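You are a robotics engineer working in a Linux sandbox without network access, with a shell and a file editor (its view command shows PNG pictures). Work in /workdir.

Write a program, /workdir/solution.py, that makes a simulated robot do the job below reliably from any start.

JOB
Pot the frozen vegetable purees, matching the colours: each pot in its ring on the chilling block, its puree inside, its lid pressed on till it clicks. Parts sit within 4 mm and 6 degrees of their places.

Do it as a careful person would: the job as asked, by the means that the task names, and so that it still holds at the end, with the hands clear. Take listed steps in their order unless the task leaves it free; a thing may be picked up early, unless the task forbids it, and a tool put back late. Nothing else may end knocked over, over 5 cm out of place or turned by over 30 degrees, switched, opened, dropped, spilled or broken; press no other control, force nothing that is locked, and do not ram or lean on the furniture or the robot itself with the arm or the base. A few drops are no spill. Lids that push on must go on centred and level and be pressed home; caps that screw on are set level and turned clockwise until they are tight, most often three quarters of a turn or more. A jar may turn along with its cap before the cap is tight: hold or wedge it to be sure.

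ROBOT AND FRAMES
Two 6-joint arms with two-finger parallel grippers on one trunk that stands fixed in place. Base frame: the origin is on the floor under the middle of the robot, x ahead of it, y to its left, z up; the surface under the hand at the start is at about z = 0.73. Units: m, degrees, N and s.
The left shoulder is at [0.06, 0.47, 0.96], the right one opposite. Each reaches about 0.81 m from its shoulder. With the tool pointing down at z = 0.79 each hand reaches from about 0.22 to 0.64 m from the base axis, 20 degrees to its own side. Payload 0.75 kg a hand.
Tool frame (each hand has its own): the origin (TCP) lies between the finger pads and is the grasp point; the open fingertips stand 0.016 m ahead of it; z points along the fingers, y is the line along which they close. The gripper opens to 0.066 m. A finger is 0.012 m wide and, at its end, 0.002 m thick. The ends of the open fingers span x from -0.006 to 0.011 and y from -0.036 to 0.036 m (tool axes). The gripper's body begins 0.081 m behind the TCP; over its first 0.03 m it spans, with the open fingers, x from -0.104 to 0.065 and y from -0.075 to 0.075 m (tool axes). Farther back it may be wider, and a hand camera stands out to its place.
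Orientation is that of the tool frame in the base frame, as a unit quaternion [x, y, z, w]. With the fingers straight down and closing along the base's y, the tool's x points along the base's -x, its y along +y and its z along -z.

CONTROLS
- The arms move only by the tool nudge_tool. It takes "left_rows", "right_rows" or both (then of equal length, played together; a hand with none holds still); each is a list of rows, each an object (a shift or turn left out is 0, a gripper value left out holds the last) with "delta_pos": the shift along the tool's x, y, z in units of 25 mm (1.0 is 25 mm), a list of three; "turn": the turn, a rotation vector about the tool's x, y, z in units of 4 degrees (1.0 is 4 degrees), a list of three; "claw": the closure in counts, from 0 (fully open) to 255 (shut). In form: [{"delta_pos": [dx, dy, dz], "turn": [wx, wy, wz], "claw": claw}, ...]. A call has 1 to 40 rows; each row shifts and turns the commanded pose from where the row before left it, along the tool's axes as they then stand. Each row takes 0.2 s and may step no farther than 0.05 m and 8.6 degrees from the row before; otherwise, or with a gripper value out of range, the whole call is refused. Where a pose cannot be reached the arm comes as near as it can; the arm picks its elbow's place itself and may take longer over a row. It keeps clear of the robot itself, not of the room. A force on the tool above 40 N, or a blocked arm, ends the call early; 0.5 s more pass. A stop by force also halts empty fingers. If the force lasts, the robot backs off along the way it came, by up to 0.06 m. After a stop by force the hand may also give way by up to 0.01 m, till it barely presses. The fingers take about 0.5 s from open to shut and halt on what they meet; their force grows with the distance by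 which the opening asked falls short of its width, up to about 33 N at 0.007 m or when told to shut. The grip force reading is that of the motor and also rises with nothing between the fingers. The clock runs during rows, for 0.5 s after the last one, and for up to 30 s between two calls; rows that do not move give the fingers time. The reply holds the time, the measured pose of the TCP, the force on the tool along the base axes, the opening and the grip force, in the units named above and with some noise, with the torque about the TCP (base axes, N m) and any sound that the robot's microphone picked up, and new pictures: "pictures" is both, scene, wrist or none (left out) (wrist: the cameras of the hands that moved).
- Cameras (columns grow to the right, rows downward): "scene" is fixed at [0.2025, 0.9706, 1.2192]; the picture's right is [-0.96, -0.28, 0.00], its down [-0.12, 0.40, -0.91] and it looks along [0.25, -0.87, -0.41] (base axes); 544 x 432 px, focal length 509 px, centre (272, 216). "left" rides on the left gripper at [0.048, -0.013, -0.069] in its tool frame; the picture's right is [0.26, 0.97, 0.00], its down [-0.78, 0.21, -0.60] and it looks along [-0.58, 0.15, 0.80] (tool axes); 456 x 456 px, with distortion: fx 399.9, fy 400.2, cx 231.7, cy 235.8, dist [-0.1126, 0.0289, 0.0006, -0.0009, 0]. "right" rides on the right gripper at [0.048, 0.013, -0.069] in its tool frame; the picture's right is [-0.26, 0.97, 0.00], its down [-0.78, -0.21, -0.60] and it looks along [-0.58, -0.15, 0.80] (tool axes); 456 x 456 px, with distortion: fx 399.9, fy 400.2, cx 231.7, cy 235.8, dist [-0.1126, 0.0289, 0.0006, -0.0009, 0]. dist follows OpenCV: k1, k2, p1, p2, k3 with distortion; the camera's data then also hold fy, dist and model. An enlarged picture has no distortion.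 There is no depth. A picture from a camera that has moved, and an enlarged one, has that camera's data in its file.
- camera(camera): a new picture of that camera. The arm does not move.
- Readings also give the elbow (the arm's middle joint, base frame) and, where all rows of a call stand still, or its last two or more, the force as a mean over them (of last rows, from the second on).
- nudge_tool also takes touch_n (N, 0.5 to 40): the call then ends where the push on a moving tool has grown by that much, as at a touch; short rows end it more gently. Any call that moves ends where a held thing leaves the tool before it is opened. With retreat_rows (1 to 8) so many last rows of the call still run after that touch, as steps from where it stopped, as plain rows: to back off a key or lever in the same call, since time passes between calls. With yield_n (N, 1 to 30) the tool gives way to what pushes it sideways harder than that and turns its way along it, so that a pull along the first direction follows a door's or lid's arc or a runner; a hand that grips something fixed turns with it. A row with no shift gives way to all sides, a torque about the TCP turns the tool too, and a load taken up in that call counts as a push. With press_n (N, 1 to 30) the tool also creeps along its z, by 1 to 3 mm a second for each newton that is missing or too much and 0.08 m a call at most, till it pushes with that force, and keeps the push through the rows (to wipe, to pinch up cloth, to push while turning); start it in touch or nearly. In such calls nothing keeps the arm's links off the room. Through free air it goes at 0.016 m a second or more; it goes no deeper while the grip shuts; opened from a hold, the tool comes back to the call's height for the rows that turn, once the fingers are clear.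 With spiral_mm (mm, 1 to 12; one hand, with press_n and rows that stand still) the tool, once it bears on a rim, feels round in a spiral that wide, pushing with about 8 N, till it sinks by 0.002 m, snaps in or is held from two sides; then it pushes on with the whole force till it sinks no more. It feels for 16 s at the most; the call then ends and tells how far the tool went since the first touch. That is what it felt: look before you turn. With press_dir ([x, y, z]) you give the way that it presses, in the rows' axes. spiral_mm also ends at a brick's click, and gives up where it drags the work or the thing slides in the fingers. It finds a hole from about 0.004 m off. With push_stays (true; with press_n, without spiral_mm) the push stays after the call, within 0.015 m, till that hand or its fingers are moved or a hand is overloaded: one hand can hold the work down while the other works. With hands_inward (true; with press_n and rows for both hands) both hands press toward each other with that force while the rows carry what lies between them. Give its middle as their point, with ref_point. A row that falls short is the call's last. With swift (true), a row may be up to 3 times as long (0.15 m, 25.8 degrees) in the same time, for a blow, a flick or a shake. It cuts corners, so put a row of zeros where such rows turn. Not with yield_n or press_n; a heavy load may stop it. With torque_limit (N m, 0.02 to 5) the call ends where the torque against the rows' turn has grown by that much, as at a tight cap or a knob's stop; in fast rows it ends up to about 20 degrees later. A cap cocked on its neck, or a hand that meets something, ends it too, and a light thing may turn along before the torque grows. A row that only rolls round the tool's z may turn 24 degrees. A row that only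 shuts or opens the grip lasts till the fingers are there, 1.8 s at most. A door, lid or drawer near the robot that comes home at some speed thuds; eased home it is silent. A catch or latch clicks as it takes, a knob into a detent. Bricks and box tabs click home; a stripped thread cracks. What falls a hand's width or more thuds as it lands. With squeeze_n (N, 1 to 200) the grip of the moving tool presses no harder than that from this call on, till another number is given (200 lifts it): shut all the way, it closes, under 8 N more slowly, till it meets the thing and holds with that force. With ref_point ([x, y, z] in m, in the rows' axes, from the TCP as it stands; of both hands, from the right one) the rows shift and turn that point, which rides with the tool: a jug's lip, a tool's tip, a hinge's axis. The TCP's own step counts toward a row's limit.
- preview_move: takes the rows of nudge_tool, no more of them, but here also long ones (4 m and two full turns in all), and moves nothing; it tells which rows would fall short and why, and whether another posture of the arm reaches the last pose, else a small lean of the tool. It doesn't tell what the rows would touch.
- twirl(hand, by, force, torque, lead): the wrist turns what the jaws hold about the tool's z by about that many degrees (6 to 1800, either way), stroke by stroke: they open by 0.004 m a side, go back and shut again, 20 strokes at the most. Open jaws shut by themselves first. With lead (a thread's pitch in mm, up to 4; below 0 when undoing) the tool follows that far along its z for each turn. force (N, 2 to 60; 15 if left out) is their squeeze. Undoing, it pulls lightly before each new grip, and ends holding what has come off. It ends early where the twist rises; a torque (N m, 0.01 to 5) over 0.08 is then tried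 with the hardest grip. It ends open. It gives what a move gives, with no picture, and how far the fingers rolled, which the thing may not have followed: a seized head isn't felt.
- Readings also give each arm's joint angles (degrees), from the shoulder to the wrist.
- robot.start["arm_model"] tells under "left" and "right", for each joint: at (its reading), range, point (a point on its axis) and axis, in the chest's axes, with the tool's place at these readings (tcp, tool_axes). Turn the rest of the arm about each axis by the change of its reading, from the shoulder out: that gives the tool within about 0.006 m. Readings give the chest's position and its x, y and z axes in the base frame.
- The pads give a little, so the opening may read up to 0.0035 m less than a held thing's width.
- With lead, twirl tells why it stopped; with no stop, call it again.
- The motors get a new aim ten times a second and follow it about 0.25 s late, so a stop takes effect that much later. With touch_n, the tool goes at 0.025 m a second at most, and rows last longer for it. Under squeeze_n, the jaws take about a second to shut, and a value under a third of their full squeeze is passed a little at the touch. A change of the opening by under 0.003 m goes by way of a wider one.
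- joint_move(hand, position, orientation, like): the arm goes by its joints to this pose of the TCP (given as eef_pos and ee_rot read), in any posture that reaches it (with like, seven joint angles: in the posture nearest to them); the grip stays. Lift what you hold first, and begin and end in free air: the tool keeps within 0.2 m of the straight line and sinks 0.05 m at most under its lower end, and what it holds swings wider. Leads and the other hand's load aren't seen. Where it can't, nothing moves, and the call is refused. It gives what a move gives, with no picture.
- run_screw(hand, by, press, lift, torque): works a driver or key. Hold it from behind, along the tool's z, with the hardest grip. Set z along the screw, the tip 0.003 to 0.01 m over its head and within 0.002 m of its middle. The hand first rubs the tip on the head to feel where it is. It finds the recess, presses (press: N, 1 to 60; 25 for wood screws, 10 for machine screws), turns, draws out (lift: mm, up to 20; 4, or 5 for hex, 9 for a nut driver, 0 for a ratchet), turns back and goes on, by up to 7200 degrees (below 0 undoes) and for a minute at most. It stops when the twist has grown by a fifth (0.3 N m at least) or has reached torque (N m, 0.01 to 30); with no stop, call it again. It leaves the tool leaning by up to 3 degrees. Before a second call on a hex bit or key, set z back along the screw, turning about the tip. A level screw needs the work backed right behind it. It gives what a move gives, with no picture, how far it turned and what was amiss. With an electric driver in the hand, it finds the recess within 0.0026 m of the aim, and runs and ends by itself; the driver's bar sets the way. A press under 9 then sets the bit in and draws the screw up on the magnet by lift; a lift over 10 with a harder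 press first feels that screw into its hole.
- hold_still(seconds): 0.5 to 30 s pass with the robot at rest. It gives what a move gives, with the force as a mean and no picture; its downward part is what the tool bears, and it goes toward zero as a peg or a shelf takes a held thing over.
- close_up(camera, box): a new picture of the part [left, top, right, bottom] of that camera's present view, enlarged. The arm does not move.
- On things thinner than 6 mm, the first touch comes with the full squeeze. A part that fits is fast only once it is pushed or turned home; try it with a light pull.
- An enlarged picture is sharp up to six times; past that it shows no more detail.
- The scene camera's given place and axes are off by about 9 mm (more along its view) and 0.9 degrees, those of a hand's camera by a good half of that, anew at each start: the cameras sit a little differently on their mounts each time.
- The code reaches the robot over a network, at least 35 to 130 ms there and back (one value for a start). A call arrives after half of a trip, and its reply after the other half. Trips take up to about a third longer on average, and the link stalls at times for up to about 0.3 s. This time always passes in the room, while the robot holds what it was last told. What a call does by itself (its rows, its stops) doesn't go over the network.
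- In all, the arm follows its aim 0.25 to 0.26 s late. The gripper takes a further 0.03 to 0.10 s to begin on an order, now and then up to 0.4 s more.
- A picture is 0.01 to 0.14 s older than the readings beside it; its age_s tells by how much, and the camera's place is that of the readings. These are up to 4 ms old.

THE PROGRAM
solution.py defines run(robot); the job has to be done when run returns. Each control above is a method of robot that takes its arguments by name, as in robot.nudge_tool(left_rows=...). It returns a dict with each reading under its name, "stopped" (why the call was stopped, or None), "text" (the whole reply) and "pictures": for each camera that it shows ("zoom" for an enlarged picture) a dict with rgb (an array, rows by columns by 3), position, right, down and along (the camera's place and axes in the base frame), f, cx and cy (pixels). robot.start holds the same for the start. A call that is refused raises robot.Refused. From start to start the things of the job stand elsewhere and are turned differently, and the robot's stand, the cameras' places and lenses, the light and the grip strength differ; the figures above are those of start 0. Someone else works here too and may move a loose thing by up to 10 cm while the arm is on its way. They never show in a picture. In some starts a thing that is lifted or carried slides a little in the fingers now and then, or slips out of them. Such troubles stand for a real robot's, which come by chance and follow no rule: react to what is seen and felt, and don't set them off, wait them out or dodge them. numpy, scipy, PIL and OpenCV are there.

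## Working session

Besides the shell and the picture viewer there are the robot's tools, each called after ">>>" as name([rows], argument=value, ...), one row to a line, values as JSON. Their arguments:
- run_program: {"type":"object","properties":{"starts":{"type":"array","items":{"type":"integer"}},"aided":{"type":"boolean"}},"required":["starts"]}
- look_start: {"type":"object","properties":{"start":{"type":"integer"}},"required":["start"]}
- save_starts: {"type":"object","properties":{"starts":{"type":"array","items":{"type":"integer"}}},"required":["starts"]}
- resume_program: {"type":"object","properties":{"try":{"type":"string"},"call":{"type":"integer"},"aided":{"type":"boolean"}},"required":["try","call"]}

Start 0 reads:
time: 0.0
left_eef_pos: [0.3411, 0.0921, 1.0342]
left_ee_rot: [0.003, 1.0, 0.01, -0.007]
left_force: [-0.2, 0.1, 1.1]
left_wrist_torque: [0.01, 0.02, 0.02]
left_opening: 0.0659
left_grasp_force: 0.1
left_joint angles: [53.3, 24.1, 0.0, 61.3, 0.1, 96.0, 53.0]
left_elbow: [0.1661, 0.3279, 1.21]
right_eef_pos: [0.3879, -0.1499, 0.9711]
right_ee_rot: [-0.003, 1.0, -0.008, -0.009]
right_force: [-0.2, 0.0, -0.6]
right_wrist_torque: [0.0, 0.0, -0.03]
right_opening: 0.0659
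right_grasp_force: 0.2
right_joint angles: [44.3, 21.8, 0.0, 77.0, 0.0, 82.6, 43.9]
right_elbow: [0.1791, -0.354, 1.2169]
chest position: [0.0, 0.0001, 0.9599]
chest axes: [[1.0, -0.0002, 0.0], [0.0002, 1.0, 0.0], [0.0, 0.0, 1.0]]
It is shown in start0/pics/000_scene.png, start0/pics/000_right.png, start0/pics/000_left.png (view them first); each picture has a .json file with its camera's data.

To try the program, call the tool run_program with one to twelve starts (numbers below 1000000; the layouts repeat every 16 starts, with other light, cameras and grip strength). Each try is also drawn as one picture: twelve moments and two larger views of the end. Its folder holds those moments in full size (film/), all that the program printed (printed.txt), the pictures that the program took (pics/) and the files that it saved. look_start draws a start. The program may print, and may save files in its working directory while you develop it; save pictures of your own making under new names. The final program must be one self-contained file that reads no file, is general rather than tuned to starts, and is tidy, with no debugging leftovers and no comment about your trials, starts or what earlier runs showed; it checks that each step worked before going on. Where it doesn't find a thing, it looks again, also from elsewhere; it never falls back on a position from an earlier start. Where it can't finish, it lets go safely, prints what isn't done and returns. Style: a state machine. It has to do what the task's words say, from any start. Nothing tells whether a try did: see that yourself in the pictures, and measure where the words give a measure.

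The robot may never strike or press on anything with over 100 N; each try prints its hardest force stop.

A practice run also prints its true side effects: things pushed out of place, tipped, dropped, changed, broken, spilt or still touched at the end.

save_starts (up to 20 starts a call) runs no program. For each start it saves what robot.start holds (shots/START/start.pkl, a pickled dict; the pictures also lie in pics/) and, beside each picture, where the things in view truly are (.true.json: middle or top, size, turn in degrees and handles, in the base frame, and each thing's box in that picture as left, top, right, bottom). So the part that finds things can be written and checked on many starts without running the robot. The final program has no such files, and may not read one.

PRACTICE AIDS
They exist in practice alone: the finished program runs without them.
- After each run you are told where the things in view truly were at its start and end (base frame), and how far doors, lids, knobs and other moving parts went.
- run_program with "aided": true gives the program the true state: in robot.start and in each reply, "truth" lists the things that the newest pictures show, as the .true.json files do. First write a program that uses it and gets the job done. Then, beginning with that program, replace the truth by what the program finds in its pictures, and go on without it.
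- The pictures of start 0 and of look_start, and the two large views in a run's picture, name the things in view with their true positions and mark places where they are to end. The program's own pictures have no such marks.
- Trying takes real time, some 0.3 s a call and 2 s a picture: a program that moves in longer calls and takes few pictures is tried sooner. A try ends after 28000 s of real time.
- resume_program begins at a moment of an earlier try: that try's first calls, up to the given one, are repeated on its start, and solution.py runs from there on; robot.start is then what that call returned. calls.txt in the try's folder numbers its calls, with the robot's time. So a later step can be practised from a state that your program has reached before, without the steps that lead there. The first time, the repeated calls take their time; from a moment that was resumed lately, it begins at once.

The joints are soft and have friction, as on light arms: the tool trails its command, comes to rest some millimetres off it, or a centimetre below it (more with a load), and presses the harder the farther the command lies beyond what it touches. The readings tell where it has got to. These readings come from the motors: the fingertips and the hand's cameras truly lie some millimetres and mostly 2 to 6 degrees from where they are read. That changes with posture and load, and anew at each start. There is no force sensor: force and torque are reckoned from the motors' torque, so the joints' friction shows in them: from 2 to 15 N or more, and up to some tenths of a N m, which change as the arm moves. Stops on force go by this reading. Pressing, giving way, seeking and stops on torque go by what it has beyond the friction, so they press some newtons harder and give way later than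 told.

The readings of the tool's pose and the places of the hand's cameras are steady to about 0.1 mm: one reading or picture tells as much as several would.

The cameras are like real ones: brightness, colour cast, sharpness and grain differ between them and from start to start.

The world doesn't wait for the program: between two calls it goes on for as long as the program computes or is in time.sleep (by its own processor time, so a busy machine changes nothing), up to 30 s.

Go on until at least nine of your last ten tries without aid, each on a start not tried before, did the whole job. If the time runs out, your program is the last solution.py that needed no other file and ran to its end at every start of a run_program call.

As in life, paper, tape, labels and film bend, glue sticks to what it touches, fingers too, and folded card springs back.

```bash
cd /workdir; ls -laR . | head -50; cat start0/pics/*.json; nproc; free -g; python3 -c "import numpy, scipy, cv2, PIL; print(numpy.__version__, scipy.__version__, cv2.__version__, PIL.__version__)"
```

```text
.:
total 16
drwxr-xr-x  4 agent agent 4096 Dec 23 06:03 .
drwxr-xr-x 22 root  root  4096 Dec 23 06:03 ..
drwxr-xr-x  2 agent agent 4096 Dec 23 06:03 pics
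drwxr-xr-x  3 agent agent 4096 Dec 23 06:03 start0

./pics:
total 8
drwxr-xr-x 2 agent agent 4096 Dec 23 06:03 .
drwxr-xr-x 4 agent agent 4096 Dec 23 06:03 ..

./start0:
total 12
drwxr-xr-x 3 agent agent 4096 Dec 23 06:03 .
drwxr-xr-x 4 agent agent 4096 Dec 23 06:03 ..
drwxr-xr-x 2 agent agent 4096 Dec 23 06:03 pics

./start0/pics:
total 976
drwxr-xr-x 2 agent agent   4096 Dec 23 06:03 .
drwxr-xr-x 3 agent agent   4096 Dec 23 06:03 ..
-rw-r--r-- 1 agent agent    276 Jan  1  1970 000_left.json
-rw-r--r-- 1 agent agent 324015 Jan  1  1970 000_left.png
-rw-r--r-- 1 agent agent    279 Jan  1  1970 000_right.json
-rw-r--r-- 1 agent agent 297105 Jan  1  1970 000_right.png
-rw-r--r-- 1 agent agent    198 Jan  1  1970 000_scene.json
-rw-r--r-- 1 agent agent 352043 Jan  1  1970 000_scene.png
{"position": [0.2954, 0.0787, 1.1048], "right": [-0.2516, 0.9676, 0.0203], "down": [0.7858, 0.1919, 0.588], "along": [0.5651, 0.1639, -0.8086], "f": 399.9, "cx": 231.7, "cy": 235.8, "fy": 400.2, "dist": [-0.1126, 0.0289, 0.0006, -0.0009, 0], "model": "radial", "age_s": 0.025}{"position": [0.3416, -0.1365, 1.0409], "right": [0.251, 0.9678, -0.0217], "down": [0.7868, -0.1909, 0.5868], "along": [0.5637, -0.1644, -0.8094], "f": 399.9, "cx": 231.7, "cy": 235.8, "fy": 400.2, "dist": [-0.1126, 0.0289, 0.0006, -0.0009, 0], "model": "radial", "age_s": 0.048}{"position": [0.2025, 0.9706, 1.2192], "right": [-0.9605, -0.2781, 0.0], "down": [-0.115, 0.3973, -0.9104], "along": [0.2532, -0.8745, -0.4136], "f": 509.3, "cx": 272.0, "cy": 216.0, "age_s": 0.033}2
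               total        used        free      shared  buff/cache   available
Mem:               3           0           3           0           0           3
Swap:              0           0           0
2.3.5 1.16.1 4.12.0 12.3.0
```

View /workdir/start0/pics/000_scene.png

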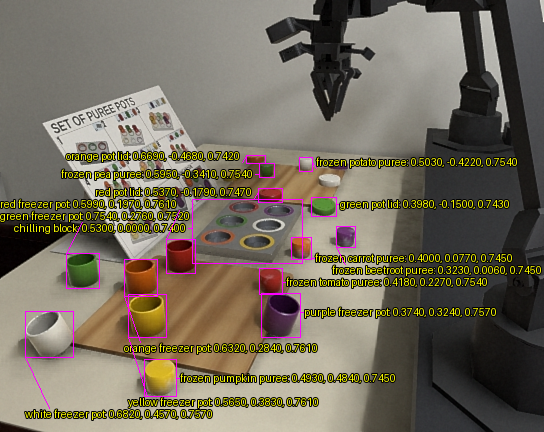

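View /workdir/start0/pics/000_right.png

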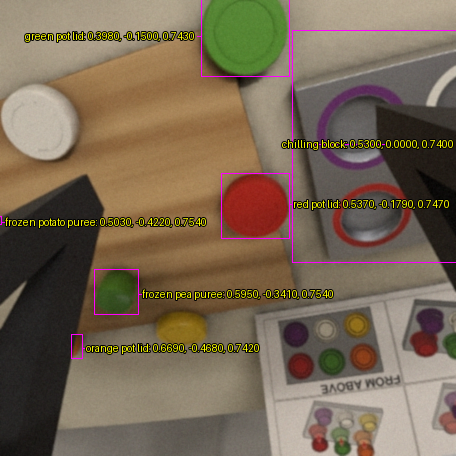

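View /workdir/start0/pics/000_left.png

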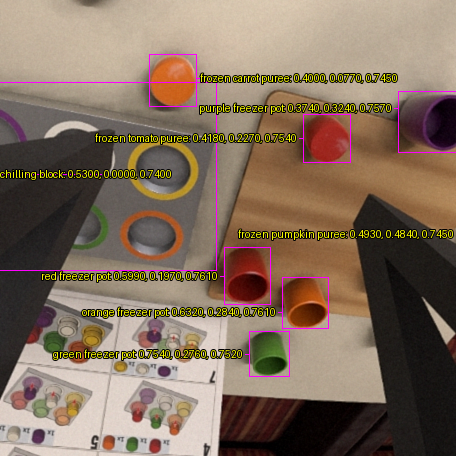

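>>> save_starts(starts=[0,1,2,3,4,5,6,7,8,9,10,11,12,13,14,15])

```text
shots/0: start.pkl, pics/000_scene.true.json, pics/000_right.true.json, pics/000_left.true.json
shots/1: start.pkl, pics/000_scene.true.json, pics/000_right.true.json, pics/000_left.true.json
shots/2: start.pkl, pics/000_scene.true.json, pics/000_right.true.json, pics/000_left.true.json
shots/3: start.pkl, pics/000_scene.true.json, pics/000_right.true.json, pics/000_left.true.json
shots/4: start.pkl, pics/000_scene.true.json, pics/000_right.true.json, pics/000_left.true.json
shots/5: start.pkl, pics/000_scene.true.json, pics/000_right.true.json, pics/000_left.true.json
shots/6: start.pkl, pics/000_scene.true.json, pics/000_right.true.json, pics/000_left.true.json
shots/7: start.pkl, pics/000_scene.true.json, pics/000_right.true.json, pics/000_left.true.json
shots/8: start.pkl, pics/000_scene.true.json, pics/000_right.true.json, pics/000_left.true.json
shots/9: start.pkl, pics/000_scene.true.json, pics/000_right.true.json, pics/000_left.true.json
shots/10: start.pkl, pics/000_scene.true.json, pics/000_right.true.json, pics/000_left.true.json
shots/11: start.pkl, pics/000_scene.true.json, pics/000_right.true.json, pics/000_left.true.json
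shots/12: start.pkl, pics/000_scene.true.json, pics/000_right.true.json, pics/000_left.true.json
shots/13: start.pkl, pics/000_scene.true.json, pics/000_right.true.json, pics/000_left.true.json
shots/14: start.pkl, pics/000_scene.true.json, pics/000_right.true.json, pics/000_left.true.json
shots/15: start.pkl, pics/000_scene.true.json, pics/000_right.true.json, pics/000_left.true.json
```

>>> look_start(start=1)

```text
time: 0.0
left_eef_pos: [0.3965, 0.1286, 0.9673]
left_ee_rot: [0.003, 1.0, 0.009, -0.008]
left_force: [0.0, 0.7, -0.8]
left_wrist_torque: [0.01, -0.03, 0.0]
left_opening: 0.0659
left_grasp_force: 0.0
left_joint angles: [45.4, 26.3, 0.0, 70.5, 0.0, 84.6, 45.1]
left_elbow: [0.1909, 0.3369, 1.2029]
right_eef_pos: [0.3892, -0.1476, 0.9646]
right_ee_rot: [-0.001, 1.0, -0.009, -0.009]
right_force: [0.3, 1.1, -0.1]
right_wrist_torque: [0.05, -0.03, 0.0]
right_opening: 0.0659
right_grasp_force: 0.1
right_joint angles: [44.4, 22.6, 0.0, 77.1, 0.0, 81.8, 44.2]
right_elbow: [0.1811, -0.3509, 1.214]
chest position: [0.0002, 0.0, 0.9599]
chest axes: [[1.0, -0.0002, 0.0], [0.0002, 1.0, 0.0], [0.0, 0.0, 1.0]]
pictures: runs/002_start1/pics/000_scene.png, runs/002_start1/pics/000_right.png, runs/002_start1/pics/000_left.png
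```

```bash
cd /workdir; ls -R shots/0 runs; cat shots/0/pics/000_scene.true.json; echo; python3 -c "
import pickle
s=pickle.load(open('shots/0/start.pkl','rb'))
for k,v in s.items():
    if k=='pictures':
        for c,p in v.items(): print(c,{a:(b if a!='rgb' else b.shape) for a,b in p.items()})
    else: print(k,repr(v))
"
```

```text
runs:
002_start1

runs/002_start1:
pics

runs/002_start1/pics:
000_left.json
000_left.png
000_right.json
000_right.png
000_scene.json
000_scene.png

shots/0:
pics
start.pkl

shots/0/pics:
000_left.json
000_left.png
000_left.true.json
000_right.json
000_right.png
000_right.true.json
000_scene.json
000_scene.png
000_scene.true.json
{"time_s": 0.0, "things": [{"name": "chilling block", "centre": [0.53, 0.0, 0.74], "size": [0.25, 0.17, 0.02], "yaw": -90.0, "tilt": 0, "foot_top_z": [0.73, 0.75], "box": [192, 199, 302, 263]}, {"name": "orange freezer pot", "centre": [0.632, 0.284, 0.761], "size": [0.051, 0.051, 0.044], "yaw": 42.0, "tilt": 0, "foot_top_z": [0.739, 0.783], "box": [124, 259, 157, 296]}, {"name": "frozen carrot puree", "centre": [0.4, 0.077, 0.745], "size": [0.039, 0.039, 0.031], "yaw": 176.0, "tilt": 0, "foot_top_z": [0.73, 0.761], "box": [291, 237, 311, 259]}, {"name": "green freezer pot", "centre": [0.754, 0.276, 0.752], "size": [0.051, 0.051, 0.044], "yaw": 87.0, "tilt": 0, "foot_top_z": [0.73, 0.774], "box": [66, 253, 99, 288]}, {"name": "frozen pea puree", "centre": [0.595, -0.341, 0.754], "size": [0.039, 0.039, 0.031], "yaw": 99.0, "tilt": 0, "foot_top_z": [0.739, 0.77], "box": [259, 163, 274, 177]}, {"name": "red freezer pot", "centre": [0.599, 0.197, 0.761], "size": [0.051, 0.051, 0.044], "yaw": -46.0, "tilt": 0, "foot_top_z": [0.739, 0.783], "box": [166, 239, 195, 273]}, {"name": "frozen tomato puree", "centre": [0.418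, 0.227, 0.754], "size": [0.039, 0.039, 0.031], "yaw": 103.0, "tilt": 0, "foot_top_z": [0.739, 0.77], "box": [259, 268, 282, 294]}, {"name": "yellow freezer pot", "centre": [0.565, 0.383, 0.761], "size": [0.051, 0.051, 0.044], "yaw": -5.0, "tilt": 0, "foot_top_z": [0.739, 0.783], "box": [128, 294, 166, 337]}, {"name": "frozen pumpkin puree", "centre": [0.493, 0.484, 0.745], "size": [0.039, 0.039, 0.031], "yaw": -127.0, "tilt": 0, "foot_top_z": [0.73, 0.761], "box": [144, 359, 176, 396]}, {"name": "white freezer pot", "centre": [0.682, 0.457, 0.757], "size": [0.051, 0.051, 0.044], "yaw": -99.0, "tilt": 15, "foot_top_z": [0.727, 0.788], "box": [25, 311, 73, 357]}, {"name": "frozen potato puree", "centre": [0.503, -0.422, 0.754], "size": [0.039, 0.039, 0.031], "yaw": 104.0, "tilt": 0, "foot_top_z": [0.739, 0.77], "box": [299, 157, 312, 171]}, {"name": "purple freezer pot", "centre": [0.374, 0.324, 0.757], "size": [0.051, 0.051, 0.044], "yaw": 33.0, "tilt": 16, "foot_top_z": [0.727, 0.788], "box": [261, 293, 300, 337]}, {"name": "frozen beetroot puree", "centre": [0.323, 0.006, 0.745], "size": [0.039, 0.039, 0.031], "yaw": -178.0, "tilt": 0, "foot_top_z": [0.73, 0.761], "box": [336, 226, 355, 247]}, {"name": "orange pot lid", "centre": [0.669, -0.468, 0.742], "size": [0.058, 0.057, 0.016], "yaw": 18.0, "tilt": 10, "foot_top_z": [0.73, 0.755], "box": [246, 155, 265, 163]}, {"name": "green pot lid", "centre": [0.398, -0.15, 0.743], "size": [0.058, 0.057, 0.016], "yaw": 175.0, "tilt": 11, "foot_top_z": [0.728, 0.757], "box": [311, 197, 336, 216]}, {"name": "red pot lid", "centre": [0.537, -0.179, 0.747], "size": [0.058, 0.057, 0.016], "yaw": -24.0, "tilt": 0, "foot_top_z": [0.739, 0.754], "box": [258, 188, 282, 202]}]}
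stopped None
text 'time: 0.0\nleft_eef_pos: [0.3411, 0.0921, 1.0342]\nleft_ee_rot: [0.003, 1.0, 0.01, -0.007]\nleft_force: [-0.2, 0.1, 1.1]\nleft_wrist_torque: [0.01, 0.02, 0.02]\nleft_opening: 0.0659\nleft_grasp_force: 0.1\nleft_joint angles: [53.3, 24.1, 0.0, 61.3, 0.1, 96.0, 53.0]\nleft_elbow: [0.1661, 0.3279, 1.21]\nright_eef_pos: [0.3879, -0.1499, 0.9711]\nright_ee_rot: [-0.003, 1.0, -0.008, -0.009]\nright_force: [-0.2, 0.0, -0.6]\nright_wrist_torque: [0.0, 0.0, -0.03]\nright_opening: 0.0659\nright_grasp_force: 0.2\nright_joint angles: [44.3, 21.8, 0.0, 77.0, 0.0, 82.6, 43.9]\nright_elbow: [0.1791, -0.354, 1.2169]\nchest position: [0.0, 0.0001, 0.9599]\nchest axes: [[1.0, -0.0002, 0.0], [0.0002, 1.0, 0.0], [0.0, 0.0, 1.0]]'
time 0.0
left_eef_pos [0.3411, 0.0921, 1.0342]
left_ee_rot [0.003, 1.0, 0.01, -0.007]
left_force [-0.2, 0.1, 1.1]
left_wrist_torque [0.01, 0.02, 0.02]
left_opening 0.0659
left_grasp_force 0.1
left_joint angles [53.3, 24.1, 0.0, 61.3, 0.1, 96.0, 53.0]
left_elbow [0.1661, 0.3279, 1.21]
right_eef_pos [0.3879, -0.1499, 0.9711]
right_ee_rot [-0.003, 1.0, -0.008, -0.009]
right_force [-0.2, 0.0, -0.6]
right_wrist_torque [0.0, 0.0, -0.03]
right_opening 0.0659
right_grasp_force 0.2
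right_joint angles [44.3, 21.8, 0.0, 77.0, 0.0, 82.6, 43.9]
right_elbow [0.1791, -0.354, 1.2169]
chest position [0.0, 0.0001, 0.9599]
chest axes [[1.0, -0.0002, 0.0], [0.0002, 1.0, 0.0], [0.0, 0.0, 1.0]]
scene {'position': array([0.2025, 0.9706, 1.2192]), 'right': array([-0.9605, -0.2781,  0.    ]), 'down': array([-0.115 ,  0.3973, -0.9104]), 'along': array([ 0.2532, -0.8745, -0.4136]), 'f': 509.3, 'cx': 272.0, 'cy': 216.0, 'age_s': 0.033, 'rgb': (432, 544, 3)}
right {'position': array([ 0.3416, -0.1365,  1.0409]), 'right': array([ 0.251 ,  0.9678, -0.0217]), 'down': array([ 0.7868, -0.1909,  0.5868]), 'along': array([ 0.5637, -0.1644, -0.8094]), 'f': 399.9, 'cx': 231.7, 'cy': 235.8, 'fy': 400.2, 'dist': array([-0.1126,  0.0289,  0.0006, -0.0009,  0.    ]), 'model': 'radial', 'age_s': 0.048, 'rgb': (456, 456, 3)}
left {'position': array([0.2954, 0.0787, 1.1048]), 'right': array([-0.2516,  0.9676,  0.0203]), 'down': array([0.7858, 0.1919, 0.588 ]), 'along': array([ 0.5651,  0.1639, -0.8086]), 'f': 399.9, 'cx': 231.7, 'cy': 235.8, 'fy': 400.2, 'dist': array([-0.1126,  0.0289,  0.0006, -0.0009,  0.    ]), 'model': 'radial', 'age_s': 0.025, 'rgb': (456, 456, 3)}
arm_model {'left': {'at': [53.32, 24.06, 0.0, 61.29, 0.08, 96.03, 53.03], 'range': [[-175.0, 175.0], [-104.0, 70.0], [0.0, 0.0], [2.0, 178.0], [-175.0, 175.0], [-105.0, 126.0], [-175.0, 175.0]], 'point': [[0.06, 0.47, -0.048], [0.06, 0.47, 0.0], [0.06, 0.47, 0.0], [0.1655, 0.3283, 0.2497], [0.2846, 0.1684, 0.2659], [0.3441, 0.0885, 0.274], [0.3425, 0.0904, 0.1693]], 'axis': [[0.0, 0.0, -1.0], [0.802, 0.5973, 0.0], [0.0, 0.0, 0.0], [0.802, 0.5973, 0.0], [-0.5954, 0.7994, -0.0811], [0.8021, 0.5972, -0.0014], [0.0155, -0.0185, 0.9997]], 'slides': [False, False, False, False, False, False, False], 'tcp': [0.3411, 0.0922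, 0.0743], 'tool_axes': [[-0.9999, 0.0042, 0.0148], [0.0045, 0.9998, 0.0184], [-0.0147, 0.0185, -0.9997]]}, 'right': {'at': [44.29, 21.77, 0.0, 76.98, 0.02, 82.62, 43.94], 'range': [[-175.0, 175.0], [-104.0, 70.0], [0.0, 0.0], [2.0, 178.0], [-175.0, 175.0], [-105.0, 126.0], [-175.0, 175.0]], 'point': [[0.06, -0.47, -0.0481], [0.06, -0.47, 0.0], [0.06, -0.47, 0.0], [0.1792, -0.3537, 0.2565], [0.3207, -0.2157, 0.2261], [0.3915, -0.1466, 0.2109], [0.3897, -0.1484, 0.1062]], 'axis': [[0.0, 0.0, 1.0], [-0.6983, 0.7158, 0.0], [0.0, 0.0, 0.0], [-0.6983, 0.7158, 0.0], [0.7075, 0.6901, -0.1522], [-0.6982, 0.7159, 0.0003], [-0.0174, -0.0165, -0.9997]], 'slides': [False, False, False, False, False, False, False], 'tcp': [0.3881, -0.1499, 0.0112], 'tool_axes': [[-0.9998, -0.005, 0.0167], [-0.0053, 0.9999, -0.0164], [-0.0166, -0.0165, -0.9997]]}}
```

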